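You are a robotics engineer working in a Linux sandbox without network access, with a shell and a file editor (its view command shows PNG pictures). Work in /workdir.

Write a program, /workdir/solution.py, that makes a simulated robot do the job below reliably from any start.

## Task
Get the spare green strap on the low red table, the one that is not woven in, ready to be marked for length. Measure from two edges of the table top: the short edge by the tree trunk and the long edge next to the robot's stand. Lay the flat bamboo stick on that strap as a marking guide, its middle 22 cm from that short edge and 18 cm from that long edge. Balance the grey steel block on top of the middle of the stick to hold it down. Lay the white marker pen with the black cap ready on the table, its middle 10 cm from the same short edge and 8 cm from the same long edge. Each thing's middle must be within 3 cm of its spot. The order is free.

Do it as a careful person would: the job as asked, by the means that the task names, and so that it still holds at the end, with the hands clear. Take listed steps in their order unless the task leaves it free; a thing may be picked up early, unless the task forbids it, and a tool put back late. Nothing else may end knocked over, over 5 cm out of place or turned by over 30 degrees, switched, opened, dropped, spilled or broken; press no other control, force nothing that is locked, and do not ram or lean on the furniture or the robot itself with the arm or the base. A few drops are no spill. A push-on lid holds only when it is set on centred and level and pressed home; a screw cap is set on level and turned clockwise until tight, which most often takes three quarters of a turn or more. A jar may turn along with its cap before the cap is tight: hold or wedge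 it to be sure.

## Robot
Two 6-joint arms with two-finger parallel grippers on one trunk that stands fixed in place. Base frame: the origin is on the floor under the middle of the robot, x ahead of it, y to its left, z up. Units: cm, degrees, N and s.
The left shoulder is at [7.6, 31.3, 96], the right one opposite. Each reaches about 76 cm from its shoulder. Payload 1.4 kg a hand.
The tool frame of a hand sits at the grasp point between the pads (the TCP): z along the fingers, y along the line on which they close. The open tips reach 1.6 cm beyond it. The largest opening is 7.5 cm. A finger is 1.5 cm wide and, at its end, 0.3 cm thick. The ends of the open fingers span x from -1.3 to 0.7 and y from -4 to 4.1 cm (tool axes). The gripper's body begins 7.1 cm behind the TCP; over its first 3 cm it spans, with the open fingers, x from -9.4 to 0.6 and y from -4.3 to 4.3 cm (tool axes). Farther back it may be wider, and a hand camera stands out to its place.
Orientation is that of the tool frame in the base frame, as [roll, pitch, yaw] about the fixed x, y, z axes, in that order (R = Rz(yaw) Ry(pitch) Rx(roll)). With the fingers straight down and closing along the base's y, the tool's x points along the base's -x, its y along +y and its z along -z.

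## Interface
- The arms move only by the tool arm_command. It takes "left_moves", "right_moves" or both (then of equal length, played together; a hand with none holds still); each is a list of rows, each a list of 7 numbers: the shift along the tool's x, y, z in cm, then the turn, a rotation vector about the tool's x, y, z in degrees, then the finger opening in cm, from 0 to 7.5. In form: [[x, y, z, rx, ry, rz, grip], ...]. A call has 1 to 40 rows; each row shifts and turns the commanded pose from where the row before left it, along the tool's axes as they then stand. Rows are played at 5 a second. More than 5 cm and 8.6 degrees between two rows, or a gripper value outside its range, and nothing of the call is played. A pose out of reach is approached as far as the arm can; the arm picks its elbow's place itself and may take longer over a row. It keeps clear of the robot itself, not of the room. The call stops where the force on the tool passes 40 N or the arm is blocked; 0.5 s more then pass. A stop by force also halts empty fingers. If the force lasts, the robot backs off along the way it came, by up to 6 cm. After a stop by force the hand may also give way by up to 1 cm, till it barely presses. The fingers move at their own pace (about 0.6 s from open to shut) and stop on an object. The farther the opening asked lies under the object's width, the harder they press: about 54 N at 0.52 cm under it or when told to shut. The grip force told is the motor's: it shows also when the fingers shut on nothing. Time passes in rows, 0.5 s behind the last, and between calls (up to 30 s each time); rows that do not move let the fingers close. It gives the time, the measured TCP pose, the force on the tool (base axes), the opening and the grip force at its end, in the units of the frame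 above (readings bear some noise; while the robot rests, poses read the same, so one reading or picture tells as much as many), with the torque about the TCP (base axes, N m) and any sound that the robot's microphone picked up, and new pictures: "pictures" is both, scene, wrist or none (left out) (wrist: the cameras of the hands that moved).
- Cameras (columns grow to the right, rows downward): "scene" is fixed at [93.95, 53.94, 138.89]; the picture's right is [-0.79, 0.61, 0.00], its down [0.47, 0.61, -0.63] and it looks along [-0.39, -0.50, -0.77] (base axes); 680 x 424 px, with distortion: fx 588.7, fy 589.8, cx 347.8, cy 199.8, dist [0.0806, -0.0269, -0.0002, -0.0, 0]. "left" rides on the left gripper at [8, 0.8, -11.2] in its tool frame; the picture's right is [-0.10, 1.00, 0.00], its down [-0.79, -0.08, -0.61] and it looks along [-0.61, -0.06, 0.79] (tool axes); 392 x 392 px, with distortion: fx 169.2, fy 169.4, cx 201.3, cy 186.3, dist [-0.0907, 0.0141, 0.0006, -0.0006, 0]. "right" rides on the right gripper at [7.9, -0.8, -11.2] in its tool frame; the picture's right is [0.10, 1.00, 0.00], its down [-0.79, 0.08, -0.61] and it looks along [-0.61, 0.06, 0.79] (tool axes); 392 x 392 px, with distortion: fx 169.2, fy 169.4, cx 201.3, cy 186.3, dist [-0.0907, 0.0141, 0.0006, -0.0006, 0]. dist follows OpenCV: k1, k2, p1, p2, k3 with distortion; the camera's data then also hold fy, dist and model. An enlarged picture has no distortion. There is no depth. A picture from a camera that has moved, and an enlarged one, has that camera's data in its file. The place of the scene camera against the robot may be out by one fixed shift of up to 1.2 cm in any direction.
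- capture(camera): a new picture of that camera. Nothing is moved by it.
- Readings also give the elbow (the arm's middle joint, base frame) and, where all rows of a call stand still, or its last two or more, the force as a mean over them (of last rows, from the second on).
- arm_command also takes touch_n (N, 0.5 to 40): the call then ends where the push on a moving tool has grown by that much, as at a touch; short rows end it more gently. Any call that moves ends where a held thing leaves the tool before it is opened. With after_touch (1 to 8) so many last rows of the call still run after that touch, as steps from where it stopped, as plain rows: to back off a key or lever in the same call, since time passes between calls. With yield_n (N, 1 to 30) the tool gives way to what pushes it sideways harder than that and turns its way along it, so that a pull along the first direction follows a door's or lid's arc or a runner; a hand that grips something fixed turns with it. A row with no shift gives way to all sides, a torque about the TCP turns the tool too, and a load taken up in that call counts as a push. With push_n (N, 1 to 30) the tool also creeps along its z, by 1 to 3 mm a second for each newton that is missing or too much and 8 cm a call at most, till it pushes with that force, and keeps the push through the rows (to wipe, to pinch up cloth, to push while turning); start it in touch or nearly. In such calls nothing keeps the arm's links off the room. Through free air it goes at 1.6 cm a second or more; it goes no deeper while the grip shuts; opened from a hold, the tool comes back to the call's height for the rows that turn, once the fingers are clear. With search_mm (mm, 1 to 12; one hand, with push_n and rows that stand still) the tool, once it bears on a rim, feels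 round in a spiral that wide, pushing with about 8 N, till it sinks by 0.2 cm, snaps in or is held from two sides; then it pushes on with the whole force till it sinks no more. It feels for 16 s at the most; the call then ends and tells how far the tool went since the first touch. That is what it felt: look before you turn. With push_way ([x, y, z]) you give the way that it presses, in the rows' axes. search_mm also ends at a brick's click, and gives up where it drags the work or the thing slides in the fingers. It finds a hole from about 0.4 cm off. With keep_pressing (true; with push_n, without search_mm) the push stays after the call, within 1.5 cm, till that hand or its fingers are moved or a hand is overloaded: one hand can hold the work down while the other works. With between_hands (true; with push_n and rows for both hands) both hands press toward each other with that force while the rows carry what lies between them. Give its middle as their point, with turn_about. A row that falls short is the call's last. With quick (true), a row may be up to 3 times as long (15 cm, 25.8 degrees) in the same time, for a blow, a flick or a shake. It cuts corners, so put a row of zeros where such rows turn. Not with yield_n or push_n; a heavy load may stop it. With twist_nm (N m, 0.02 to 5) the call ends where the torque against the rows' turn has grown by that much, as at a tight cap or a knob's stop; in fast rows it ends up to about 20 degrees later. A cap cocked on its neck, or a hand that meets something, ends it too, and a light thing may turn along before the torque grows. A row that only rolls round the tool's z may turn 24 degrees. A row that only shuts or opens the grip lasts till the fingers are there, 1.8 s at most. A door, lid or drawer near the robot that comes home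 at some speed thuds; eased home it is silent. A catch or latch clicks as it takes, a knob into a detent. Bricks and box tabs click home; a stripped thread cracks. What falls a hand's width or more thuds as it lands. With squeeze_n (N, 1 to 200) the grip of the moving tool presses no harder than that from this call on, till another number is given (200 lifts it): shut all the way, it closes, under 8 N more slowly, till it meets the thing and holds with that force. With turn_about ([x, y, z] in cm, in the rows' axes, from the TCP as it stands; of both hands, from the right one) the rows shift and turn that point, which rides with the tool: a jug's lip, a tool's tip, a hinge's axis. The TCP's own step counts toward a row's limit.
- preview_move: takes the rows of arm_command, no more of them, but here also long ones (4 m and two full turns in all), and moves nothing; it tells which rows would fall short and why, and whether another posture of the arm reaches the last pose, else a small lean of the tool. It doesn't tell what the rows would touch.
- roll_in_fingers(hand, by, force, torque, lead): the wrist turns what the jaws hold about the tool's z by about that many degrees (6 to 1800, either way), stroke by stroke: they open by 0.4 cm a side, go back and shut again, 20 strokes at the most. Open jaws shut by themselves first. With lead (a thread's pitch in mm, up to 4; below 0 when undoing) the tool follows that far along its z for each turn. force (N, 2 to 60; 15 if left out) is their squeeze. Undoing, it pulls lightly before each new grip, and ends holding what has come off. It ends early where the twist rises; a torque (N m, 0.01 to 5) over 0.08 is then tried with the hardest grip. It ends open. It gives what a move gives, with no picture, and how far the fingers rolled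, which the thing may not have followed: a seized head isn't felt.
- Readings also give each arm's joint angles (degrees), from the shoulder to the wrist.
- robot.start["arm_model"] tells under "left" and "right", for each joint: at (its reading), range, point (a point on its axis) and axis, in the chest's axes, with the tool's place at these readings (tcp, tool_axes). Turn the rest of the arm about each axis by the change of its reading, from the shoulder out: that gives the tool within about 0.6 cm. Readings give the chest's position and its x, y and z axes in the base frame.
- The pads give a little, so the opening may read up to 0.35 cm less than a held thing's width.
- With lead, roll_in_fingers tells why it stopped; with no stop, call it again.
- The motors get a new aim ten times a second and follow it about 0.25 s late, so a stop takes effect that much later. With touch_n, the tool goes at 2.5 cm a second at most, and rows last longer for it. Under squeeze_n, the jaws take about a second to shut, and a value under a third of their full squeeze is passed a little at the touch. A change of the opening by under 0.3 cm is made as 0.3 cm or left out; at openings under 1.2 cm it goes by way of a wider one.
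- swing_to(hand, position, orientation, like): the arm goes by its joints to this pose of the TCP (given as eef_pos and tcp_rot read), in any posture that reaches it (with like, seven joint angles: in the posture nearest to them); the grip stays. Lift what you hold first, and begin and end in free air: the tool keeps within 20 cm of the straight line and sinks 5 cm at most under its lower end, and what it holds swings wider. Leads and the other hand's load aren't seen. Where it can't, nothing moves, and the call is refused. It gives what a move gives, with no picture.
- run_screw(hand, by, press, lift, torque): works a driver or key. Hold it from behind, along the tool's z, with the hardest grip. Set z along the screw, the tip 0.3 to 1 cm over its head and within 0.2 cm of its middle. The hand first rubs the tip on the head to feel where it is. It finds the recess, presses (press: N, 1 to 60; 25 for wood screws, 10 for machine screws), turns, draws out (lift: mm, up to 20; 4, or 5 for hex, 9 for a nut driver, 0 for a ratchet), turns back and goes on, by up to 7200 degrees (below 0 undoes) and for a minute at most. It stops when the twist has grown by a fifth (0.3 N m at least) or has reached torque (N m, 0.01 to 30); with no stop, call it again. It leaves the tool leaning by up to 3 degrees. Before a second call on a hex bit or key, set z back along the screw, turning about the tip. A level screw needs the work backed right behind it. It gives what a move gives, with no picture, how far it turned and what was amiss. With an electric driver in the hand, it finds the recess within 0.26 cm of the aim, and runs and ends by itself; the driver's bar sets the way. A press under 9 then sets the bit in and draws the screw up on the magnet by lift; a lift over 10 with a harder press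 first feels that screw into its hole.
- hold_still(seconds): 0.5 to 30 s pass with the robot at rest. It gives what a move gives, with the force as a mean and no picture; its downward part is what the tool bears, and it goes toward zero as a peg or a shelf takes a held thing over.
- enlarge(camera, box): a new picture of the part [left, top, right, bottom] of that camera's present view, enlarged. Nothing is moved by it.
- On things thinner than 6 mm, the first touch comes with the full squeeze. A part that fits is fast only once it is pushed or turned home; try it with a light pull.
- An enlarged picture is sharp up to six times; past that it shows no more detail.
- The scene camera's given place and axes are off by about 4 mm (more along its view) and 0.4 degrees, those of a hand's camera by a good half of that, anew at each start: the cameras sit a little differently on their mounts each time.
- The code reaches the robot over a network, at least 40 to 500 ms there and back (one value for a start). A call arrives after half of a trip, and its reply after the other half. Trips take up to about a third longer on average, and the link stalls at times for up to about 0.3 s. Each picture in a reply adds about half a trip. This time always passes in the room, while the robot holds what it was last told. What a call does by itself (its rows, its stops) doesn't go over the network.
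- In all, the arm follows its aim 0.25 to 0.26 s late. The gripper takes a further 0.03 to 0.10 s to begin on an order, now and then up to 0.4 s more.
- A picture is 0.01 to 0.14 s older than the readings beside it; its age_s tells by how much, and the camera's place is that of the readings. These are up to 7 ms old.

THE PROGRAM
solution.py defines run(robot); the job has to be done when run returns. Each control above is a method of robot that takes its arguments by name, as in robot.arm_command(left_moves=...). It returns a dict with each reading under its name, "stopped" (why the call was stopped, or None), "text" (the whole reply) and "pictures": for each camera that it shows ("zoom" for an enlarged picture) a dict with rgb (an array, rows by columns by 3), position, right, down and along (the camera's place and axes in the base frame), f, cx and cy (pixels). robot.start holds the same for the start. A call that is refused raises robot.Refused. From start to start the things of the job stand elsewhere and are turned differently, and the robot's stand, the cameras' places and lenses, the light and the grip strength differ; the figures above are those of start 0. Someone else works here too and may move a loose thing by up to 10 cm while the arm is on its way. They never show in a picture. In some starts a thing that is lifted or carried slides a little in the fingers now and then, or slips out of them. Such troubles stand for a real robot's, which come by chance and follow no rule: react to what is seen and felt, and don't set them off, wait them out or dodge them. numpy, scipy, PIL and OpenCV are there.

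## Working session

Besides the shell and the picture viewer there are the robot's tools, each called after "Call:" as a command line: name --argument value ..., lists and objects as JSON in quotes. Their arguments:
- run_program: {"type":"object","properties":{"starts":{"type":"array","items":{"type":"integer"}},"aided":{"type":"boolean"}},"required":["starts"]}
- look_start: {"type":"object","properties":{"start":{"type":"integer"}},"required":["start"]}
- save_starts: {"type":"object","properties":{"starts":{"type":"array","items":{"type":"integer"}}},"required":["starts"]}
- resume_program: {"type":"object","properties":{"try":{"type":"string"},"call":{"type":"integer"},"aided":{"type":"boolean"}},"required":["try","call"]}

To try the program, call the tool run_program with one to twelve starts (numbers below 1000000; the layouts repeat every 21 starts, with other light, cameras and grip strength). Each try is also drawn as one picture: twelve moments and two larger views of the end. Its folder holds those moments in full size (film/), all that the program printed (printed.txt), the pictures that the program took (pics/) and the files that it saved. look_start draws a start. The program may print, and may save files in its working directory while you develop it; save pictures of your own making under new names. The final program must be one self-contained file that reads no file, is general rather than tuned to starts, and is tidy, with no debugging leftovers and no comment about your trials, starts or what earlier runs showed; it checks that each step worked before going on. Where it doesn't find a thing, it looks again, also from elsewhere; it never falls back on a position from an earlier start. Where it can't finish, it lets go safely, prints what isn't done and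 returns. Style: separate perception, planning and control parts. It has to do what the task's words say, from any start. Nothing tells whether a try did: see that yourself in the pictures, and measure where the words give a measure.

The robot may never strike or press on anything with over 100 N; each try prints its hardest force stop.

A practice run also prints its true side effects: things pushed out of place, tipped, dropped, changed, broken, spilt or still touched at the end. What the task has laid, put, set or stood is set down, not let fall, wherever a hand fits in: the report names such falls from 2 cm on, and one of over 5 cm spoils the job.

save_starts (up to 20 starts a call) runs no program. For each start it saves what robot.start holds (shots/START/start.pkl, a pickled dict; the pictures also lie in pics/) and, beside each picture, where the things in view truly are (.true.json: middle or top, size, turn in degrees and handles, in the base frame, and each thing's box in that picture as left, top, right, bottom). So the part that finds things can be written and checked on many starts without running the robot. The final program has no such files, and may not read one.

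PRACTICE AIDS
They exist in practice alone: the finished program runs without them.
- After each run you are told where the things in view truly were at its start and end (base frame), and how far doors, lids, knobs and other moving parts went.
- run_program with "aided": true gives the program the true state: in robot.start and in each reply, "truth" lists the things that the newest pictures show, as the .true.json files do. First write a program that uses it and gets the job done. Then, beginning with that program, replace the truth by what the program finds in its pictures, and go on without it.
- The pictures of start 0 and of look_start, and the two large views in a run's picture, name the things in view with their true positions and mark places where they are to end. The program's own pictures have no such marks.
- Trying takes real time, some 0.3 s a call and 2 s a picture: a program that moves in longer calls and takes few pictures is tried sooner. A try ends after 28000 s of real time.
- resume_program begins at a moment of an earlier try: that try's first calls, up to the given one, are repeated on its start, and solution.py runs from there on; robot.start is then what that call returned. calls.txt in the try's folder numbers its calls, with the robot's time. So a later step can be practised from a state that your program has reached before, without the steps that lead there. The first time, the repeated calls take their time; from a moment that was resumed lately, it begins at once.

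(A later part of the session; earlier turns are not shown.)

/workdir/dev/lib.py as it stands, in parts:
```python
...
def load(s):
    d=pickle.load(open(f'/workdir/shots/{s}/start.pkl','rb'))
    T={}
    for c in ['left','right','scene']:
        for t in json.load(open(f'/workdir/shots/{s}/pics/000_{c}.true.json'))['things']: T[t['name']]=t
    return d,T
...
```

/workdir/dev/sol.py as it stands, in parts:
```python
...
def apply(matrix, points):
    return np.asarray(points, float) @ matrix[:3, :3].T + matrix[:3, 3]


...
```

```bash
cd /workdir/dev; cat p1_head.py p5_plan.py
```

```text
"""Lay the bamboo stick on the spare strap, balance the steel block on it, lay the pen ready.

Lengths are in cm, angles in degrees.  Nearly everything is worked out in the table's frame:
its origin is the middle of the top, x leads across it away from the robot's stand, y along it
toward the tree trunk (the left end, seen from the stand), z up.
"""
from copy import copy
from dataclasses import dataclass, replace

import cv2
import numpy as np
from scipy import ndimage
from scipy.spatial.transform import Rotation

HANDS = ("left", "right")
TOP = np.array([44.0, 63.0])        # the table top, across and along
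CORNER_RADIUS = 3.3
SKIRT_DEPTH = 4.5
SIZE = {"stick": (18.0, 2.2, 0.7), "block": (12.0, 4.0, 2.5), "pen": (13.5, 1.8, 1.8),
        "strap": (36.0, 1.5, 0.1)}  # of the spare strap, the stretch round the stick's spot


def spot(from_short_edge, from_long_edge):
    return np.array([from_long_edge - TOP[0] / 2, TOP[1] / 2 - from_short_edge])


STICK_SPOT = spot(22.0, 18.0)
PEN_SPOT = spot(10.0, 8.0)


# ------------------------------------------------------------------ geometry

def pose(rotation=np.eye(3), position=(0.0, 0.0, 0.0)):
    matrix = np.eye(4)
    matrix[:3, :3], matrix[:3, 3] = rotation, position
    return matrix


def turn(vector):
    return Rotation.from_rotvec(vector, degrees=True).as_matrix()


def turn_vector(rotation):
    return Rotation.from_matrix(rotation).as_rotvec(degrees=True)


def apply(matrix, points):
    return np.asarray(points, float) @ matrix[:3, :3].T + matrix[:3, 3]


def nudged(matrix, change, pivot=None):
    """The pose shifted by change[:3] and turned by change[3:] about the pivot (its own origin)."""
    pivot = matrix[:3, 3] if pivot is None else pivot
    rotation = turn(change[3:])
    return pose(rotation, pivot - rotation @ pivot + change[:3]) @ matrix


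def direction(yaw):
    return np.array([np.cos(np.radians(yaw)), np.sin(np.radians(yaw))])


def bearing(vector):
    return np.degrees(np.arctan2(vector[1], vector[0]))


def wrap(angle, period=360.0):
    return (angle + period / 2) % period - period / 2


def at_height(xy, z):
    xy = np.asarray(xy, float)
    return np.concatenate([xy, np.broadcast_to(z, xy.shape[:-1])[..., None]], axis=-1)


def box_corners(xs, ys, zs):
    return np.array([[x, y, z] for x in xs for y in ys for z in zs], float)


def inside_table(xy):
    """How far points lie inside the edges of the table top."""
    return np.min(TOP / 2 - np.abs(np.asarray(xy)[..., :2]), axis=-1)


@dataclass(frozen=True)
class Thing:
    """A thing that lies flat.  Its yaw leads along it, for the pen toward the cap."""
    name: str
    xy: np.ndarray
    yaw: float
    foot: float = 0.0

    @property
    def frame(self):
        return pose(turn([0, 0, self.yaw]), [*self.xy, self.foot])

    @property
    def top(self):
        return self.foot + SIZE[self.name][2]

    def shifted(self, along, across):
        return replace(self, xy=self.xy + along * direction(self.yaw) + across * direction(self.yaw + 90))

    def corners(self, margin=0.0):
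        length, width, height = SIZE[self.name]
        sides = np.array([-1.0, 1.0])
        return apply(self.frame, box_corners(sides * (length / 2 + margin), sides * (width / 2 + margin), (0, height)))

    def local(self, xy):
        """Points as (along, across) from the thing's middle."""
        along = direction(self.yaw)
        return (np.asarray(xy)[..., :2] - self.xy) @ np.array([along, [-along[1], along[0]]]).T

    def distance(self, xy):
        """How far points lie outside the thing's footprint (below 0 inside)."""
        beyond = np.abs(self.local(xy)) - np.array(SIZE[self.name][:2]) / 2
        return np.linalg.norm(np.maximum(beyond, 0), axis=-1) + np.minimum(beyond.max(axis=-1), 0)

    def rim(self):
        length, width, _ = SIZE[self.name]
        points = [[x, y, 0] for x in np.linspace(-length / 2, length / 2, 13) for y in (-width / 2, 0, width / 2)]
        return apply(self.frame, points)[:, :2]

    def gap(self, other):
        return min(self.distance(other.rim()).min(), other.distance(self.rim()).min())


# ------------------------------------------------------------------ planning
#
# A stance is a pose of the tool as (x, y, z, heading, tilt, lean): fingers down and closing across
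# the heading, then tilted toward the heading, then leaned to its left.

YAW_AXIS = {"left": np.array([6.0, 30.0]), "right": np.array([6.0, -30.0])}
SHOULDER = np.array([2.0, 96.0])                # out from the yaw axis, and its height
ARM_LENGTH, WRIST_LINK, ROLL_RANGE = 51.6, 7.4, 108.0
WRIST_IN_TOOL = np.array([-4.4, 0.0, -16.63])
FINGERS_DOWN = np.diag([-1.0, 1.0, -1.0])
UP = np.array([0, 0, 1.0, 0, 0, 0])

TIP_HEIGHT = {"stick": 0.0, "block": 0.6, "pen": 0.3}       # of the fingertips over a thing's foot
OPENING = {"stick": 5.0, "block": 7.0, "pen": 4.6}
OFFSETS = {"stick": np.arange(-6.0, 6.1, 1.5), "block": np.array([-1.5, 0.0, 1.5]), "pen": np.arange(-4.5, 4.6, 1.5)}
OFFSET_COST = {"stick": 0.025, "block": 0.8, "pen": 0.06}
LEANS = {"stick": (0.0,), "block": (0.0, -8.0, 8.0), "pen": (0.0, -7.0, 7.0, -14.0, 14.0)}
TILTS = np.arange(0.0, 41.0, 5.0)
MOST_TILT = {"stick": 40.0, "block": 30.0, "pen": 40.0}     # a heavy thing held out flat overtaxes the wrist
STRAP_COST = {"stick": 1.5, "block": 0.3, "pen": 1.0}       # of a finger that comes down on a strap
RELAY_COST = 4.0
CARRY_HEIGHT = {"stick": 4.0, "block": 3.0, "pen": 3.0}     # the long stick has to clear straps that curl up


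def stance_turns(stances):
    angles = stances[..., [3, 5, 4]] * [1, 1, -1]
    turns = Rotation.from_euler("ZXY", angles.reshape(-1, 3), degrees=True).as_matrix()
    return turns.reshape(stances.shape[:-1] + (3, 3)) @ FINGERS_DOWN


def stance_pose(stance):
    return pose(stance_turns(stance), stance[:3])


def pose_stance(tool):
    heading, lean, tilt = Rotation.from_matrix(tool[:3, :3] @ FINGERS_DOWN).as_euler("ZXY", degrees=True)
    return np.r_[tool[:3, 3], heading, -tilt, lean]


def posture(table, hand, stances):
    """The cm left till the arm is stretched, and the wrist's roll."""
    axes = table[:3, :3] @ stance_turns(stances)
    wrist = apply(table, stances[..., :3]) + axes @ WRIST_IN_TOOL
    out = wrist[..., :2] - YAW_AXIS[hand]
    radius = np.linalg.norm(out, axis=-1)
    outward, upward = np.einsum("...i,...ij->...j", out / radius[..., None], axes[..., :2, :]), axes[..., 2, :]
    pitch = np.arctan2(outward[..., 2], -upward[..., 2])
    span = np.hypot(radius - WRIST_LINK * np.sin(pitch) - SHOULDER[0],
                    wrist[..., 2] + WRIST_LINK * np.cos(pitch) - SHOULDER[1])
    hinge = outward * np.cos(pitch)[..., None] + upward * np.sin(pitch)[..., None]
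    return ARM_LENGTH - span, np.degrees(np.arctan2(hinge[..., 1], -hinge[..., 0]))


def spare_reach(table, hand, stances):
    """The cm left till the arm is stretched; below 0 also where the wrist cannot roll so far."""
    spare, roll = posture(table, hand, stances)
    return np.where(np.abs(roll) < ROLL_RANGE, spare, -1.0)


def level(yaw):
    """The change of stance that is a level step of 1 cm."""
    return np.r_[direction(yaw), 0, 0, 0, 0]


def arm_bearing(table, hand, stance):
    """The bearing from the shoulder to the wrist."""
    shoulder = apply(np.linalg.inv(table), at_height(YAW_AXIS[hand], 0.0))
    return bearing(apply(stance_pose(stance), WRIST_IN_TOOL) - shoulder)


def within_reach(table, hand, stance):
    """The stance, drawn in toward the shoulder as far as the arm needs."""
    lack = max(0.1 - posture(table, hand, stance)[0], 0.0)
    return stance - 1.25 * lack * level(arm_bearing(table, hand, stance))


def grip_stances(name, xy, foot, heading, offset, tilt, lean):
    """The stances that pinch a thing at an offset along the heading from its middle (all broadcast)."""
    heading, offset, tilt, lean = np.broadcast_arrays(heading, offset, tilt, lean)
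    h, t, l = np.radians([heading, tilt, lean])
    ahead, left = offset - 0.7 * np.sin(t), -0.7 * np.sin(l)
    z = foot + TIP_HEIGHT[name] + 1.6 * np.cos(t) + 0.5 * np.sin(t) + np.abs(np.sin(l)) * SIZE[name][1] / 2
    parts = (xy[..., 0] + ahead * np.cos(h) - left * np.sin(h), xy[..., 1] + ahead * np.sin(h) + left * np.cos(h), z)
    return np.stack(np.broadcast_arrays(*parts, wrap(heading), tilt, lean), axis=-1)


@dataclass(frozen=True)
class Grip:
    heading: float
    offset: float
    tilt: float
    lean: float

    def stance(self, thing):
        """The stance for this grip on the thing, turned with it if it lies a little differently."""
        heading = self.heading + wrap(thing.yaw - self.heading, 180)
        return grip_stances(thing.name, thing.xy, thing.foot, heading, self.offset, self.tilt, self.lean)


@dataclass(frozen=True)
class Move:
    """One hand takes a thing with one grip and sets it down, as goal, with the same offset and tilt."""
    hand: str
    thing: Thing
    take: Grip
    goal: Thing
    give: Grip
    cost: float


class Planner:
    """Chooses hands, grips and places, from the table's frame and what lies on it.

    errors tell by how much each hand truly lies off its reading; failed are moves not to be repeated as they were."""

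    def __init__(self, table, straps, errors, failed):
        self.table, self.straps, self.errors, self.failed = table, straps, errors, failed

    def grip_costs(self, hand, places, obstacles, leans):
        """Over (place, offset, tilt): the cost of the best grip, with its heading and lean."""
        name = places[0].name
        xy = np.array([place.xy for place in places]).reshape(-1, 1, 1, 1, 1, 2)
        foot, yaw = np.array([(place.foot, place.yaw) for place in places]).T.reshape(2, -1, 1, 1, 1, 1)
        stances = grip_stances(name, xy, foot, yaw + np.array([[0.0], [180.0]]), OFFSETS[name][:, None, None, None],
                               TILTS[:, None, None], np.array(leans))
        spare = spare_reach(self.table, hand, stances - self.errors[hand])
        cost = 0.2 * np.maximum(4.5 - spare, 0) ** 2 + 3.0 * np.maximum(1.5 - spare, 0) ** 2
        cost = np.where(spare > -0.9, cost + 0.012 * stances[..., 5] ** 2, np.inf)
        ahead = np.moveaxis(direction(stances[..., 3]), 0, -1)
        for side in (-1, 1):
            for out in (SIZE[name][1] / 2 + 0.5, OPENING[name] / 2):
                finger = stances[..., :2] + side * out * ahead[..., ::-1] * [-1, 1]
                cost = cost + STRAP_COST[name] * Plan.at(self.straps, finger)
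                for other in obstacles:
                    cost = cost + 1.5 * np.maximum(1.8 - other.distance(finger), 0) ** 2
        behind = stances[..., :2] - 12 * ahead
        cost = cost + 0.05 * np.maximum(np.abs(behind[..., 1]) - TOP[1] / 2, 0)
        for other in obstacles:
            cost = cost + 0.3 * np.maximum(stances[..., 4] - 30, 0) * (other.distance(behind) < 4) * (other.top > 1.5)
        cost = cost.reshape(cost.shape[:3] + (-1,))
        choice = np.argmin(cost, axis=-1)[..., None]
        chosen = np.take_along_axis(stances.reshape(cost.shape + (6,)), choice[..., None], axis=-2)[..., 0, :]
        return cost.min(axis=-1), chosen[..., 3], chosen[..., 5]

    @staticmethod
    def style_costs(goal):
        """Over (offset, tilt): how awkward the grip is.  Stacking needs a good view, so a steep tool."""
        offsets = OFFSETS[goal.name][:, None]
        cost = OFFSET_COST[goal.name] * offsets ** 2 + 0.002 * (TILTS - 20) ** 2 + 8.0 * (TILTS > MOST_TILT[goal.name])
        return cost + (goal.foot > 0.05) * (0.08 * offsets ** 2 + 0.025 * np.maximum(TILTS - 25, 0) ** 2)

    def repeat_costs(self, hand, thing):
        """Over (offset, tilt): the cost of gripping the thing much as in a move that failed there."""
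        tried = [move.take for move in self.failed if move.hand == hand and move.thing.name == thing.name
                 and np.linalg.norm(move.thing.xy - thing.xy) < 2.0]
        offsets = OFFSETS[thing.name][:, None]
        return sum(0.5 + 1.5 * (np.abs(offsets - grip.offset) < 2) * (np.abs(TILTS - grip.tilt) < 8) for grip in tried)

    def best_move(self, thing, goals, goal_costs, obstacles):
        """The cheapest single move of the thing to one of the goals, or None."""
        moves = []
        for hand in HANDS:
            take, take_heading, lean = self.grip_costs(hand, [thing], obstacles, LEANS[thing.name])
            give, give_heading, _ = self.grip_costs(hand, goals, obstacles, (0.0,))
            cost = (take + give + self.style_costs(goals[0]) + self.repeat_costs(hand, thing)
                    + np.reshape(goal_costs, (-1, 1, 1)))
            k, i, j = np.unravel_index(np.argmin(cost), cost.shape)
            if np.isfinite(cost[k, i, j]):
                offset, tilt = OFFSETS[thing.name][i], TILTS[j]
                moves.append(Move(hand, thing, Grip(take_heading[0, i, j], offset, tilt, lean[0, i, j]),
                                  goals[k], Grip(give_heading[k, i, j], offset, tilt, 0.0), cost[k, i, j]))
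        return min(moves, key=lambda move: move.cost, default=None)

    def onward_costs(self, places, goals, goal_costs, obstacles):
        """For each place, the cost of the cheapest single move from there to one of the goals."""
        costs = []
        for hand in HANDS:
            take = self.grip_costs(hand, places, obstacles, (0.0,))[0]
            give = self.grip_costs(hand, goals, obstacles, (0.0,))[0] + np.reshape(goal_costs, (-1, 1, 1))
            costs.append((take + give.min(axis=0) + self.style_costs(goals[0])).min(axis=(1, 2)))
        return np.min(costs, axis=0)

    def free_places(self, thing, obstacles):
        """Places to rest a thing for a while, well inside the edges and clear of the rest, with their costs."""
        places, costs, near_straps = [], [], cv2.dilate(self.straps, np.ones((13, 13), np.uint8))
        for x in np.arange(-16.0, 8.0, 2.0):
            for y in np.arange(-26.0, 27.0, 2.0):
                for yaw in np.arange(-75.0, 91.0, 15.0):
                    place = Thing(thing.name, np.array([x, y]), yaw)
                    rim = place.rim()
                    edge = inside_table(rim).min()
                    gap = min([other.distance(rim).min() for other in obstacles], default=9.0)
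                    if edge > 1.5 and gap > 2.0:
                        places.append(place)
                        costs.append(5 * Plan.at(self.straps, rim).mean() + Plan.at(near_straps, rim).max()
                                     + 0.4 * max(4 - edge, 0) + 0.5 * max(4.5 - gap, 0)
                                     + 0.02 * np.linalg.norm(place.xy - thing.xy))
        best = np.argsort(costs)[:700]
        return [places[k] for k in best], np.array(costs)[best]

    def relay(self, thing, goals, goal_costs, obstacles, keep_clear=()):
        """A move to a resting place from which the thing can go on well to one of the goals."""
        places, costs = self.free_places(thing, [*obstacles, *keep_clear])
        if not places:
            return None
        onward = np.minimum(self.onward_costs(places, goals, goal_costs, obstacles), 30.0)
        return self.best_move(thing, places, costs + onward + RELAY_COST, obstacles)

    def bring(self, thing, goals, goal_costs, obstacles, keep_clear=()):
        """The first move of the cheaper way to a goal: straight there, or by a resting place."""
        direct = self.best_move(thing, goals, goal_costs, obstacles)
        if direct is not None and direct.cost < RELAY_COST + min(goal_costs):
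            return direct
        moves = [direct, self.relay(thing, goals, goal_costs, obstacles, keep_clear)]
        return min((move for move in moves if move), key=lambda move: move.cost, default=None)


@dataclass(frozen=True)
class Load:
    """A thing in a hand, as it was when the tool stood at the stance."""
    thing: Thing
    stance: np.ndarray

    def at(self, stance):
        turned = stance[3] - self.stance[3]
        xy = stance[:2] + turn([0, 0, turned])[:2, :2] @ (self.thing.xy - self.stance[:2])
        return Thing(self.thing.name, xy, self.thing.yaw + turned, self.thing.foot + stance[2] - self.stance[2])

    @staticmethod
    def pinched(thing, stance, play):
        """The load of a tool at the stance; the fingers hold it within play of their middle."""
        left = direction(stance[3] + 90)
        off = (thing.xy - stance[:2]) @ left
        return Load(replace(thing, xy=thing.xy - left * (off - np.clip(off, -play, play))), stance)

    def stance_for(self, goal, heading):
        """The stance, with about this heading, that holds the thing at the goal."""
        heading += wrap(goal.yaw - self.thing.yaw - heading + self.stance[3], 180)
        stance = np.r_[self.stance[:3], heading, self.stance[4], 0.0]
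        there = self.at(stance)
        return stance + np.r_[goal.xy - there.xy, goal.foot - there.foot, 0, 0, 0]


def carry_route(table, hand, load, start, end, obstacles):
    """Stances from above the start to above the end: low, over the table, round what is high if they can."""
    aside = level(bearing(end - start) + 90)
    count = int(max(np.linalg.norm((end - start)[:2]) / 6.0, abs(end[3] - start[3]) / 20.0)) + 1
    shares, ways = np.linspace(0, 1, 3 * count + 1)[:, None], (0, 0.35, 0.65, 1)
    routes = []
    for swerve in (0.0, -3.0, 3.0, -6.0, 6.0, -9.0, 9.0):
        for turns in (ways, (0, 1, 1, 1), (0, 0, 0, 1)):
            route = start + shares * (end - start) + np.interp(shares, ways, (0, swerve, swerve, 0)) * aside
            route[:, 3] = start[3] + np.interp(shares[:, 0], ways, turns) * (end[3] - start[3])
            carried = [load.at(stance) for stance in route]
            foot = max([CARRY_HEIGHT[load.thing.name]] + [other.top + 1.8 for other in obstacles for thing in carried
                                                          if other.distance(thing.rim()).min() < 1.5])
            route[:, 2] = load.stance[2] + foot - load.thing.foot
            edge = min(4.0, min(inside_table(thing.xy) for thing in carried))
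            short = np.maximum(1.0 - spare_reach(table, hand, route), 0).max()
            routes.append((foot - 0.7 * edge + 2 * short + 0.03 * abs(swerve) + 0.1 * (turns != ways), route[::3]))
    return min(routes, key=lambda entry: entry[0])[1]


def on_the_way(thing, goal):
    """The places that a thing sweeps over on the straight way to its goal."""
    shift, turned = goal.xy - thing.xy, wrap(goal.yaw - thing.yaw, 180)
    return [Thing(thing.name, thing.xy + share * shift, thing.yaw + share * turned) for share in (0.25, 0.5, 0.75, 1.0)]


def stick_goal(strap):
    """Along the spare strap and on it, as near to the stick's spot as the strap passes."""
    off = strap.xy - STICK_SPOT
    return Thing("stick", STICK_SPOT + off * min(1.0, 2.2 / max(np.linalg.norm(off), 1e-6)), strap.yaw, strap.top)


def block_goal(stick, strap):
    """On the stick's middle, a little toward the narrow strap that bears them both."""
    left = np.clip(-0.4 * strap.local(stick.xy)[1], -0.25, 0.25)
    return Thing("block", stick.xy + left * direction(strap.yaw + 90), stick.yaw, stick.top)


def on_stick(place):
    return place.name == "block" and place.foot > SIZE["stick"][2] / 2


def undone(layout, strict):
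    """The things that do not yet lie as they should.  strict asks for a margin that is worth a second go."""
    stick, block, goal = layout.stick, layout.block, stick_goal(layout.strap)
    weighted = lies_on(block, stick)
    fussy = strict and not weighted
    laid = (np.linalg.norm(stick.xy - STICK_SPOT) < 2.6 and abs(wrap(stick.yaw - goal.yaw, 180)) < (6 if fussy else 15)
            and np.all(np.abs(goal.local(stick.xy)) < ((1.8, 0.85) if fussy else (2.4, 1.2))))
    balanced = laid and weighted and np.all(np.abs(stick.local(block.xy)) < (2.3, 1.1))
    ready = np.linalg.norm(layout.pen.xy - PEN_SPOT) < (1.7 if strict else 2.5)
    return [name for name, done in (("stick", laid), ("block", balanced), ("pen", ready)) if not done]


def next_move(planner, layout, name):
    """The next move toward getting the named thing in place, or None where none is possible."""
    stick, block, pen = layout.others()
    pen_goals = [Thing("pen", PEN_SPOT, yaw) for yaw in np.arange(0.0, 180.0, 10.0)]
    pen_costs = np.array([0.6 * max(4.0 - inside_table(goal.rim()).min(), 0) for goal in pen_goals])
    laid = stick_goal(layout.strap) if name == "stick" else stick
    block_goals = [block_goal(laid, layout.strap)]
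    if name == "stick":
        if block.gap(laid) < 2.5 or block.gap(stick) < 0.5:
            return planner.relay(block, block_goals, [0.0], [stick, pen], keep_clear=on_the_way(stick, laid))
        if pen.gap(laid) < 2.5 or pen.gap(stick) < 0.3:
            return planner.relay(pen, pen_goals, pen_costs, [stick, block], keep_clear=[laid])
        return planner.bring(stick, [laid], [0.0], [block, pen])
    if name == "block":
        if pen.gap(block_goals[0]) < 2.0:
            return planner.relay(pen, pen_goals, pen_costs, [stick, block], keep_clear=block_goals)
        return planner.bring(block, block_goals, [0.0], [pen], keep_clear=[stick])
    free = [k for k, goal in enumerate(pen_goals) if min(goal.gap(stick), goal.gap(block)) > 1.0]
    return planner.bring(pen, [pen_goals[k] for k in free], pen_costs[free], [stick, block]) if free else None
```

```bash
cd /workdir; cat > solution.py <<'EOF'
def run(robot):
    print(robot.start["text"])
    print([k for k in robot.start if not k.startswith(("left_", "right_"))])
EOF
```

```text
(no output)
```

Call:
resume_program --try "030_start223" --call 54

```text
start 223: the program ran to its end; ended at 98 s after 0 calls; force stops 0; side effects: none; picture: runs/031_start223/film.png
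truly, at the start (base frame, cm): bamboo packing stick middle [42.0, 14.4, 52.3], turned 180.0 degrees; red table top top [55.0, -15.0, 52.0], turned 88.0 degrees; steel weight middle [45.7, -1.3, 53.3], turned 90.0 degrees; marker pen middle [55.6, -38.2, 52.9], turned 90.0 degrees; spare strap on the red table middle [49.5, -5.3, 52.1], its own corners [[36.2, -10.7, 52.0], [60.9, -2.4, 52.1], [73.4, 4.6, 52.3], [24.5, -11.7, 52.4]], 100% lying open; second long strap on the red table middle [58.7, -25.8, 52.1], its own corners [[34.4, -30.6, 52.1], [83.4, -24.1, 52.3], [78.7, -22.9, 52.1], [50.7, -25.5, 52.1]], 100% lying open; fourth long strap on the red table middle [61.1, -21.6, 52.1], its own corners [[37.5, -23.4, 52.1], [84.8, -21.4, 51.9], [84.8, -19.9, 51.9], [37.4, -21.9, 52.1]], 100% lying open; low table middle [55.0, -15.0, 26.0], turned 88.0 degrees; far cross strap on the red table middle [61.8, -28.8, 52.2], its own corners [[63.4, -41.5, 52.0], [62.4, -18.7, 52.2], [59.2, -2.0, 52.2], [60.7, -55.6, 52.7]], 100% lying open; first long strap on the red table middle [62.6, -27.0, 52.1], its own corners [[39.7, -30.3, 52.0], [85.7, -25.3, 51.5], [85.6, -23.8, 51.5], [39.5, -28.8, 52.0]], 100% lying open; third long strap on the red table middle [64.2, -23.4, 52.6], its own corners [[42.4, -25.6, 52.7], [86.2, -23.8, 52.8], [76.5, -22.0, 52.8], [49.3, -23.3, 52.7]], 100% lying open; middle cross strap on the red table middle [64.8, -25.7, 52.1], its own corners [[65.9, -45.3, 52.1], [64.8, -6.1, 52.3], [63.4, -6.1, 52.3], [64.4, -45.3, 52.1]], 100% lying open; near cross strap on the red table middle [68.0, -22.9, 52.3], its own corners [[70.5, -41.7, 52.1], [67.1, -3.3, 52.2], [64.2, 3.2, 54.1], [69.1, -49.5, 52.9]], 100% lying open
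truly, at the end (base frame, cm): bamboo packing stick middle [42.0, 14.4, 52.3], turned 180.0 degrees; red table top top [55.0, -15.0, 52.0], turned 88.0 degrees; steel weight middle [44.8, -16.4, 53.2], turned -2.0 degrees; marker pen middle [55.6, -38.2, 52.9], turned 90.0 degrees; spare strap on the red table middle [49.6, -5.3, 52.1], its own corners [[36.3, -10.7, 52.0], [61.0, -2.5, 52.0], [73.5, 4.5, 52.3], [24.6, -11.7, 52.4]], 100% lying open; low table middle [55.0, -15.0, 26.0], turned 88.0 degrees; fourth long strap on the red table middle [61.1, -21.6, 52.1], its own corners [[37.5, -23.4, 52.1], [84.8, -21.4, 51.9], [84.8, -19.9, 51.9], [37.4, -21.9, 52.1]], 100% lying open; second long strap on the red table middle [58.7, -25.8, 52.1], its own corners [[34.4, -30.6, 52.1], [83.4, -24.1, 52.3], [78.7, -22.9, 52.1], [50.7, -25.5, 52.1]], 100% lying open; third long strap on the red table middle [64.2, -23.4, 52.6], its own corners [[42.4, -25.6, 52.7], [86.2, -23.8, 52.8], [76.5, -22.0, 52.8], [49.3, -23.3, 52.6]], 100% lying open
time_s: 98.0
left_eef_pos: [30.76, 35.83, 75.94]
left_tcp_rot: [178.9, 8.4, 177.0]
left_ft_force: [1.7, -0.9, -1.8]
left_wrist_torque: [0.01, 0.04, 0.06]
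left_grip_width: 7.5
left_grip_force: 0.1
left_joint angles: [-11.5, 20.5, 0.0, 137.1, 14.0, 89.0, -14.3]
left_elbow: [17.01, 32.2, 120.7]
right_eef_pos: [39.35, 17.74, 57.63]
right_tcp_rot: [170.9, 31.3, 174.4]
right_ft_force: [-6.6, -14.8, 13.1]
right_wrist_torque: [-0.04, -0.06, -0.01]
right_grip_width: 4.98
right_grip_force: 0.1
right_joint angles: [58.1, 99.1, 0.0, 30.8, 26.6, 112.9, 56.3]
right_elbow: [20.8, -6.2, 91.81]
right joints allow a turn about the tool's z of: [60.0, 0.0]
the right forearm leant on something, up to 22 N
chest position: [-0.02, -0.01, 96.0]
chest axes: [[1.0, 0.0, 0.0], [0.0, 1.0, 0.0], [0.0, 0.0, 1.0]]
['stopped', 'text', 'time_s', "right joints allow a turn about the tool's z of", 'the right forearm leant on something, up to 22 N', 'chest position', 'chest axes', 'pictures', 'arm_model']
```

Call:
resume_program --try "030_start223" --call 55

```text
start 223: the program ran to its end; ended at 103 s after 0 calls; force stops 0; side effects: none; picture: runs/032_start223/film.png
truly, at the start (base frame, cm): bamboo packing stick middle [42.0, 14.4, 52.3], turned 180.0 degrees; red table top top [55.0, -15.0, 52.0], turned 88.0 degrees; steel weight middle [45.7, -1.3, 53.3], turned 90.0 degrees; marker pen middle [55.6, -38.2, 52.9], turned 90.0 degrees; spare strap on the red table middle [49.5, -5.3, 52.1], its own corners [[36.2, -10.7, 52.0], [60.9, -2.4, 52.1], [73.4, 4.6, 52.3], [24.5, -11.7, 52.4]], 100% lying open; second long strap on the red table middle [58.7, -25.8, 52.1], its own corners [[34.4, -30.6, 52.1], [83.4, -24.1, 52.3], [78.7, -22.9, 52.1], [50.7, -25.5, 52.1]], 100% lying open; fourth long strap on the red table middle [61.1, -21.6, 52.1], its own corners [[37.5, -23.4, 52.1], [84.8, -21.4, 51.9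], [84.8, -19.9, 51.9], [37.4, -21.9, 52.1]], 100% lying open; low table middle [55.0, -15.0, 26.0], turned 88.0 degrees; far cross strap on the red table middle [61.8, -28.8, 52.2], its own corners [[63.4, -41.5, 52.0], [62.4, -18.7, 52.2], [59.2, -2.0, 52.2], [60.7, -55.6, 52.7]], 100% lying open; first long strap on the red table middle [62.6, -27.0, 52.1], its own corners [[39.7, -30.3, 52.0], [85.7, -25.3, 51.5], [85.6, -23.8, 51.5], [39.5, -28.8, 52.0]], 100% lying open; third long strap on the red table middle [64.2, -23.4, 52.6], its own corners [[42.4, -25.6, 52.7], [86.2, -23.8, 52.8], [76.5, -22.0, 52.8], [49.3, -23.3, 52.7]], 100% lying open; middle cross strap on the red table middle [64.8, -25.7, 52.1], its own corners [[65.9, -45.3, 52.1], [64.8, -6.1, 52.3], [63.4, -6.1, 52.3], [64.4, -45.3, 52.1]], 100% lying open; near cross strap on the red table middle [68.0, -22.9, 52.3], its own corners [[70.5, -41.7, 52.1], [67.1, -3.3, 52.2], [64.2, 3.2, 54.1], [69.1, -49.5, 52.9]], 100% lying open
truly, at the end (base frame, cm): bamboo packing stick middle [42.0, 14.4, 52.3], turned 180.0 degrees; red table top top [55.0, -15.0, 52.0], turned 88.0 degrees; steel weight middle [44.8, -16.4, 53.2], turned -2.0 degrees; marker pen middle [55.6, -38.2, 52.9], turned 90.0 degrees; spare strap on the red table middle [49.6, -5.3, 52.1], its own corners [[36.3, -10.7, 52.0], [61.0, -2.5, 52.0], [73.5, 4.5, 52.3], [24.6, -11.7, 52.4]], 100% lying open; low table middle [55.0, -15.0, 26.0], turned 88.0 degrees; fourth long strap on the red table middle [61.1, -21.6, 52.1], its own corners [[37.5, -23.4, 52.1], [84.8, -21.4, 51.9], [84.8, -19.9, 51.9], [37.4, -21.9, 52.1]], 100% lying open; second long strap on the red table middle [58.7, -25.8, 52.1], its own corners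 [[34.4, -30.6, 52.1], [83.4, -24.1, 52.3], [78.7, -22.9, 52.1], [50.7, -25.5, 52.1]], 100% lying open; third long strap on the red table middle [64.2, -23.4, 52.6], its own corners [[42.4, -25.6, 52.7], [86.2, -23.8, 52.8], [76.5, -22.0, 52.8], [49.3, -23.3, 52.6]], 100% lying open
time_s: 102.6
left_eef_pos: [30.75, 35.84, 75.95]
left_tcp_rot: [178.9, 8.4, 177.0]
left_ft_force: [1.6, -0.9, -1.8]
left_wrist_torque: [0.01, 0.04, 0.06]
left_grip_width: 7.5
left_grip_force: 0.1
left_joint angles: [-11.5, 20.5, 0.0, 137.1, 14.0, 89.0, -14.4]
left_elbow: [17.01, 32.2, 120.7]
right_eef_pos: [40.7, 17.57, 57.9]
right_tcp_rot: [169.7, 31.3, 172.6]
right_ft_force: [0.1, -8.2, 11.1]
right_wrist_torque: [-0.03, -0.02, 0.01]
right_grip_width: 4.98
right_grip_force: 0.1
right_joint angles: [56.8, 100.5, 0.0, 27.3, 27.7, 112.5, 56.4]
right_elbow: [21.3, -6.6, 91.21]
right joints allow a turn about the tool's z of: [60.0, 0.0]
the right forearm leant on something, up to 32 N
chest position: [-0.02, -0.01, 96.0]
chest axes: [[1.0, 0.0, 0.0], [0.0, 1.0, 0.0], [0.0, 0.0, 1.0]]
['stopped', 'text', 'time_s', "right joints allow a turn about the tool's z of", 'the right forearm leant on something, up to 32 N', 'chest position', 'chest axes', 'pictures', 'arm_model']
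```

```bash
cd /workdir; cp dev/solution_v21.py solution.py; ls runs | tail -4
```

```text
029_start230
030_start223
031_start223
032_start223
```

```bash
cd /workdir; ls runs/032_start223 runs/032_start223/film runs/032_start223/pics; cat runs/032_start223/film/*.json 2>/dev/null | head -30
```

```text
runs/032_start223:
calls.txt
film
film.png
printed.txt
solution.py

runs/032_start223/film:
00_95s.png
01_95s.png
02_95s.png
03_103s.png
04_103s.png
05_103s.png
06_103s.png
07_103s.png
08_103s.png
09_103s.png
10_103s.png
11_103s.pngls: cannot access 'runs/032_start223/pics': No such file or directory
```

View /workdir/runs/032_start223/film.png

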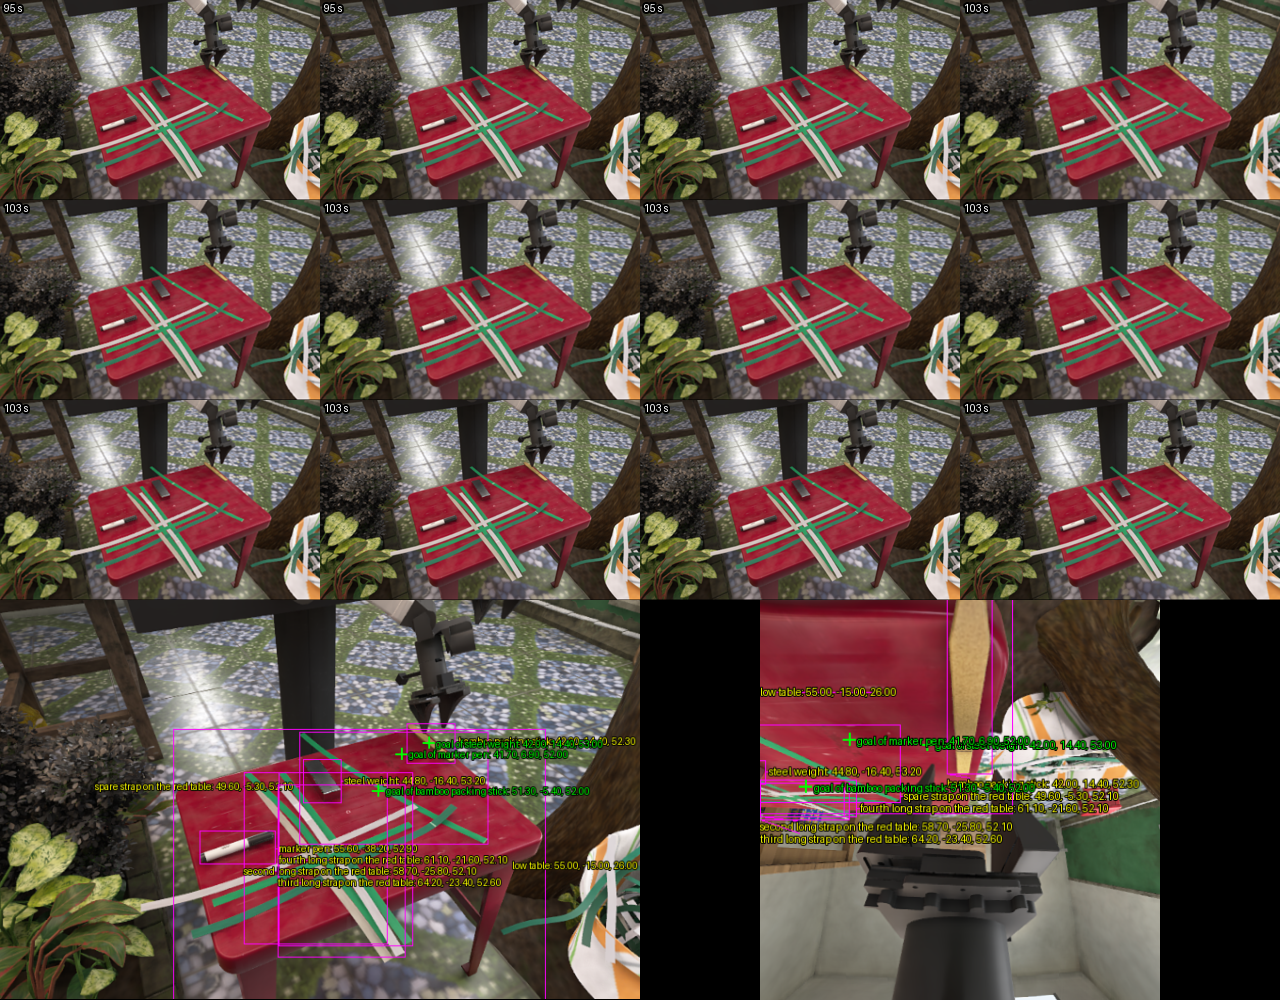

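```bash
cd /workdir; ls runs/*/log.pkl | wc -l; cat > dev/t_elbow.py <<'EOF'
import pickle, glob, numpy as np, sys
np.set_printoptions(precision=1, suppress=True, linewidth=200)
rows=[]
for f in sorted(glob.glob('/workdir/runs/*/log.pkl')):
    try: log=pickle.load(open(f,'rb'))
    except Exception as e: continue
    best=None
    for e in log:
        if e[0]!='send' or len(e)<6: continue
        h=e[1]; r=e[5]
        j=np.array(r[h+'_joint angles']); el=np.array(r[h+'_elbow'])
        rows.append((f.split('/')[-2],h,j,el))
J=np.array([r[2] for r in rows]); E=np.array([r[3] for r in rows])
print(len(rows))
low={}
for r in rows:
    if r[3][2]<95.5:
        k=(r[0],r[1])
        if k not in low or r[3][2]<low[k][1][2]: low[k]=(r[2],r[3])
for k,v in sorted(low.items(), key=lambda kv: kv[1][1][0])[:45]: print(k, v[0], v[1])
EOF
python3 dev/t_elbow.py
```

```text
32
4508
('009_start13', 'right') [ 66.4  93.1   0.   53.4  11.3 118.1  63.4] [17.3 -4.  94.6]
('010_start13', 'right') [ 61.8  97.9   0.   42.5  17.  118.3  58.1] [19.3 -5.2 92.4]
('030_start223', 'right') [ 56.8 100.5   0.   27.3  27.7 112.5  56.4] [21.3 -6.6 91.2]
('009_start4', 'right') [ 53.3 111.    0.   13.6  27.3 121.8  45.8] [21.9 -8.6 86.5]
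('012_start7', 'right') [54.1 94.5  0.  49.5 10.3 87.5 -5. ] [22.6 -7.1 93.9]
('012_start9', 'right') [54.1 92.6  0.  52.8  9.9 87.1 -5.7] [22.6 -7.  94.8]
('014_start71', 'right') [53.3 95.8  0.  49.3 -0.8 87.5 -3.9] [22.9 -7.3 93.3]
('011_start8', 'right') [53.3 93.2  0.  56.6 -6.8 87.9 -3.7] [22.9 -7.3 94.5]
('009_start13', 'left') [ 50.9 109.    0.   21.   35.4 129.2  63.7] [23.   9.1 87.4]
('009_start1', 'left') [ 49.2 107.3   0.   15.4  39.9 125.7  64. ] [23.8  9.4 88.1]
('014_start16', 'left') [ 50.4  98.5   0.   37.6  29.8 120.   61.5] [23.9  8.3 92.1]
('008_start0', 'right') [49.7 96.7  0.  44.5  9.6 85.2 -6.9] [24.2 -8.5 92.9]
('013_start53', 'right') [ 50.1  92.2   0.   54.    2.9  86.4 -10.3] [24.2 -8.2 95. ]
('013_start58', 'left') [ 48.3  96.4   0.   35.2  34.3 120.1  59.7] [24.8  8.9 93. ]
('008_start2', 'right') [ 47.5  92.1   0.   53.6  11.6  71.3 -42.3] [25.2 -9.1 95. ]
('009_start14', 'right') [ 45.7  98.3   0.   44.9   0.6  84.8 -13.9] [25.6 -9.9 92.2]
('015_start18', 'right') [ 44.8 103.7   0.   25.1  27.7  70.1 -38.5] [ 25.6 -10.5  89.7]
('013_start54', 'left') [ 45.   91.3   0.   55.4  19.7 120.   68.8] [26.1  9.9 95.4]
('015_start19', 'left') [ 44.5  92.1   0.   54.8  22.  117.8  75.2] [26.2 10.1 95. ]
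('010_start14', 'left') [ 43.1 101.8   0.   35.8  20.6 124.2  52.4] [26.3 11.  90.6]
('014_start20', 'right') [ 41.4  91.5   0.   54.8   5.6  82.1 -13.1] [ 27.3 -11.2  95.3]
('012_start7', 'left') [ 39.7  91.6   0.   54.4  21.3 110.4  54.4] [27.8 11.9 95.2]
('015_start19', 'right') [37.3 91.1  0.  57.9  4.5 95.5  7.8] [ 28.6 -12.8  95.5]
('015_start11', 'right') [35.4 91.1  0.  53.9  5.  96.6 12.5] [ 29.1 -13.5  95.5]
('011_start6', 'right') [ 32.4  91.7   0.   56.2  17.2  68.8 -49.4] [ 30.  -14.8  95.2]
('010_start25', 'right') [ 31.7  94.7   0.   51.6  10.3  61.2 -51.1] [ 30.1 -15.1  93.8]
('010_start14', 'right') [30.4 99.1  0.  36.2 13.3 95.   2.5] [ 30.2 -15.8  91.8]
('012_start10', 'left') [ 31.2  95.3   0.   55.8  -5.3 108.   25.9] [30.2 15.3 93.6]
('011_start6', 'left') [ 30.7  93.8   0.   53.7   8.  105.5  27.9] [30.4 15.5 94.2]
('013_start57', 'left') [ 29.  100.5   0.   43.2  -0.9 106.8  21.2] [30.5 16.5 91.2]
('009_start1', 'right') [30.  93.   0.  48.1 18.3 93.7 13.2] [ 30.6 -15.8  94.6]
('011_start7', 'left') [ 28.2  93.4   0.   49.2  23.7  61.8 -61.3] [31.  16.6 94.4]
('011_start7', 'right') [ 27.8  91.8   0.   54.4  18.3  61.3 -59.7] [ 31.1 -16.8  95.2]
('014_start20', 'left') [ 22.2  93.4   0.   61.2 -12.6 104.6  18.1] [32.2 19.3 94.4]
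('015_start18', 'left') [ 19.8 100.1   0.   41.2   3.7  98.   16.6] [32.3 20.5 91.4]
('014_start71', 'left') [ 16.8 102.8   0.   34.   17.8  98.4   9.3] [32.6 22.  90.2]
('015_start11', 'left') [ 18.6  99.    0.   41.5   9.  100.2  18. ] [32.6 21.  91.9]
('013_start53', 'left') [ 18.9  94.1   0.   53.    2.4 100.4  18.5] [32.8 20.8 94.1]
('011_start8', 'left') [ 17.1  99.1   0.   47.4  -2.  100.9   8.3] [32.8 21.7 91.8]
('011_start5', 'left') [ 18.5  95.5   0.   55.5 -11.  101.5  16.6] [32.8 21.  93.5]
('009_start14', 'left') [ 16.  100.8   0.   43.5  -3.4 101.4  11.5] [32.9 22.3 91.1]
('014_start17', 'left') [15.2 97.4  0.  45.2  7.9 96.2 15. ] [33.2 22.6 92.6]
('008_start0', 'left') [16.3 94.3  0.  54.6 -7.8 98.4 14.8] [33.2 22.1 94. ]
('011_start5', 'right') [  4.9  93.6   0.   51.4  38.2 121.1  92.6] [ 34.2 -27.6  94.4]
```

View /workdir/runs/032_start223/film/11_103s.png

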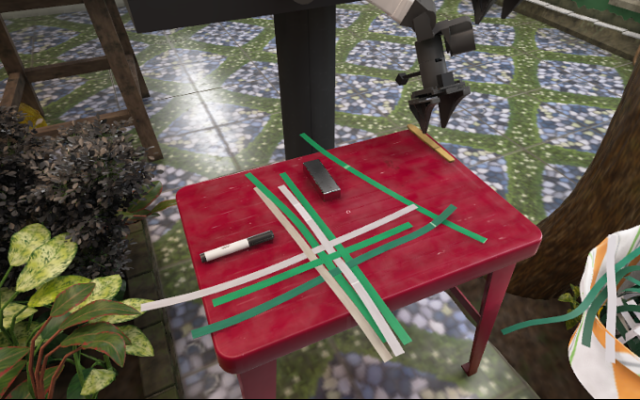

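```bash
cd /workdir; cat > solution.py <<'EOF'
import numpy as np
from scipy.spatial.transform import Rotation as R
from PIL import Image
def run(robot):
    k=0
    for eye,target in (((48,25,100),(15,0,88)),((35,35,88),(18,0,88)),((30,30,110),(18,-2,90))):
        eye=np.array(eye,float); d=np.array(target)-eye; d/=np.linalg.norm(d)
        # camera looks along (-0.61,-0.06,0.79) of the tool
        y=np.cross(d,[0,0,1.0]); y/=np.linalg.norm(y); down=np.cross(d,y)
        done=False
        for s in (1,-1):
            cam=np.array([s*y,s*down,d]).T
            mount=np.array([[-0.10,1.0,0],[-0.79,-0.08,-0.61],[-0.61,-0.06,0.79]]).T
            rot=R.from_matrix(cam@np.linalg.inv(mount))
            p=eye-rot.apply([8,0.8,-11.2])
            try:
                r=robot.swing_to(hand='left',position=p.tolist(),orientation=rot.as_euler('xyz',degrees=True).tolist()); done=True; break
            except robot.Refused as e: print('refused',p,e)
        if done:
            print(r['text'])
            Image.fromarray(robot.capture(camera='left')['pictures']['left']['rgb']).save(f'v{k}.png'); k+=1
EOF
```

```text
(no output)
```

Call:
resume_program --try "030_start223" --call 55

```text
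start 223: the program ran to its end; ended at 106 s after 7 calls; force stops 0; side effects: none; picture: runs/033_start223/film.png
truly, at the start (base frame, cm): bamboo packing stick middle [42.0, 14.4, 52.3], turned 180.0 degrees; red table top top [55.0, -15.0, 52.0], turned 88.0 degrees; steel weight middle [45.7, -1.3, 53.3], turned 90.0 degrees; marker pen middle [55.6, -38.2, 52.9], turned 90.0 degrees; spare strap on the red table middle [49.5, -5.3, 52.1], its own corners [[36.2, -10.7, 52.0], [60.9, -2.4, 52.1], [73.4, 4.6, 52.3], [24.5, -11.7, 52.4]], 100% lying open; second long strap on the red table middle [58.7, -25.8, 52.1], its own corners [[34.4, -30.6, 52.1], [83.4, -24.1, 52.3], [78.7, -22.9, 52.1], [50.7, -25.5, 52.1]], 100% lying open; fourth long strap on the red table middle [61.1, -21.6, 52.1], its own corners [[37.5, -23.4, 52.1], [84.8, -21.4, 51.9], [84.8, -19.9, 51.9], [37.4, -21.9, 52.1]], 100% lying open; low table middle [55.0, -15.0, 26.0], turned 88.0 degrees; far cross strap on the red table middle [61.8, -28.8, 52.2], its own corners [[63.4, -41.5, 52.0], [62.4, -18.7, 52.2], [59.2, -2.0, 52.2], [60.7, -55.6, 52.7]], 100% lying open; first long strap on the red table middle [62.6, -27.0, 52.1], its own corners [[39.7, -30.3, 52.0], [85.7, -25.3, 51.5], [85.6, -23.8, 51.5], [39.5, -28.8, 52.0]], 100% lying open; third long strap on the red table middle [64.2, -23.4, 52.6], its own corners [[42.4, -25.6, 52.7], [86.2, -23.8, 52.8], [76.5, -22.0, 52.8], [49.3, -23.3, 52.7]], 100% lying open; middle cross strap on the red table middle [64.8, -25.7, 52.1], its own corners [[65.9, -45.3, 52.1], [64.8, -6.1, 52.3], [63.4, -6.1, 52.3], [64.4, -45.3, 52.1]], 100% lying open; near cross strap on the red table middle [68.0, -22.9,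 52.3], its own corners [[70.5, -41.7, 52.1], [67.1, -3.3, 52.2], [64.2, 3.2, 54.1], [69.1, -49.5, 52.9]], 100% lying open
truly, at the end (base frame, cm): bamboo packing stick middle [42.0, 14.4, 52.3], turned 180.0 degrees; red table top top [55.0, -15.0, 52.0], turned 88.0 degrees; steel weight middle [44.8, -16.4, 53.2], turned -2.0 degrees; marker pen middle [55.6, -38.2, 52.9], turned 90.0 degrees; spare strap on the red table middle [49.6, -5.3, 52.1], its own corners [[36.3, -10.7, 52.0], [61.0, -2.5, 52.0], [73.5, 4.5, 52.3], [24.6, -11.7, 52.4]], 100% lying open; low table middle [55.0, -15.0, 26.0], turned 88.0 degrees; fourth long strap on the red table middle [61.1, -21.6, 52.1], its own corners [[37.5, -23.4, 52.1], [84.8, -21.4, 51.9], [84.8, -19.9, 51.9], [37.4, -21.9, 52.1]], 100% lying open; second long strap on the red table middle [58.7, -25.8, 52.1], its own corners [[34.4, -30.6, 52.1], [83.4, -24.1, 52.3], [78.7, -22.9, 52.1], [50.7, -25.5, 52.1]], 100% lying open; third long strap on the red table middle [64.2, -23.4, 52.6], its own corners [[42.4, -25.6, 52.7], [86.2, -23.8, 52.8], [76.5, -22.0, 52.8], [49.3, -23.3, 52.6]], 100% lying open
refused [37.34905442 16.92221309 96.62557902] it found no way there; nothing moved
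refused [37.55371776 17.09503856 95.70270178] it found no way there; nothing moved
refused [28.98645903 22.60296364 88.4804314 ] it found no way there; nothing moved
refused [28.97371273 22.60915469 87.5195686 ] it found no way there; nothing moved
refused [ 25.74589349  18.63553748 103.45541678] it found no way there; nothing moved
time_s: 105.2
left_eef_pos: [25.97, 19.16, 102.49]
left_tcp_rot: [-177.9, 21.9, 75.6]
left_ft_force: [-1.5, 1.7, -3.3]
left_wrist_torque: [-0.03, -0.11, 0.02]
left_grip_width: 7.5
left_grip_force: 0.1
left_joint angles: [23.0, -8.8, 0.0, 101.4, 86.1, 68.0, -81.5]
left_elbow: [4.1, 30.82, 122.11]
right_eef_pos: [40.54, 17.32, 57.63]
right_tcp_rot: [170.2, 31.1, 172.8]
right_ft_force: [-0.4, -8.6, 9.4]
right_wrist_torque: [-0.08, 0.01, 0.01]
right_grip_width: 4.98
right_grip_force: 0.0
right_joint angles: [56.8, 100.7, 0.0, 27.6, 27.7, 112.5, 56.4]
right_elbow: [21.3, -6.62, 91.08]
the right forearm leant on something, up to 26 N
chest position: [-0.03, -0.01, 96.0]
chest axes: [[1.0, 0.0001, 0.0], [-0.0001, 1.0, 0.0], [0.0, 0.0, 1.0]]
```

```bash
cd /workdir; cp dev/solution_v21.py solution.py; ls runs/033_start223 runs/033_start223/pics
```

```text
runs/033_start223:
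calls.txt
film
film.png
pics
printed.txt
solution.py
v0.png

runs/033_start223/pics:
080_left.json
080_left.png
```

```bash
cd /workdir; python3 -c "
from PIL import Image
Image.open('runs/033_start223/v0.png').resize((980,980),Image.LANCZOS).save('dev/w.png')"; cat runs/033_start223/pics/080_left.json
```

```text
{"position": [29.92, 30.12, 109.89], "right": [0.9376, -0.3478, 0.0032], "down": [-0.1772, -0.4699, 0.8648], "along": [-0.2992, -0.8113, -0.5023], "f": 169.2, "cx": 201.3, "cy": 186.3, "fy": 169.4, "dist": [-0.0907, 0.0141, 0.0006, -0.0006, 0], "model": "radial", "age_s": 0.038}
```

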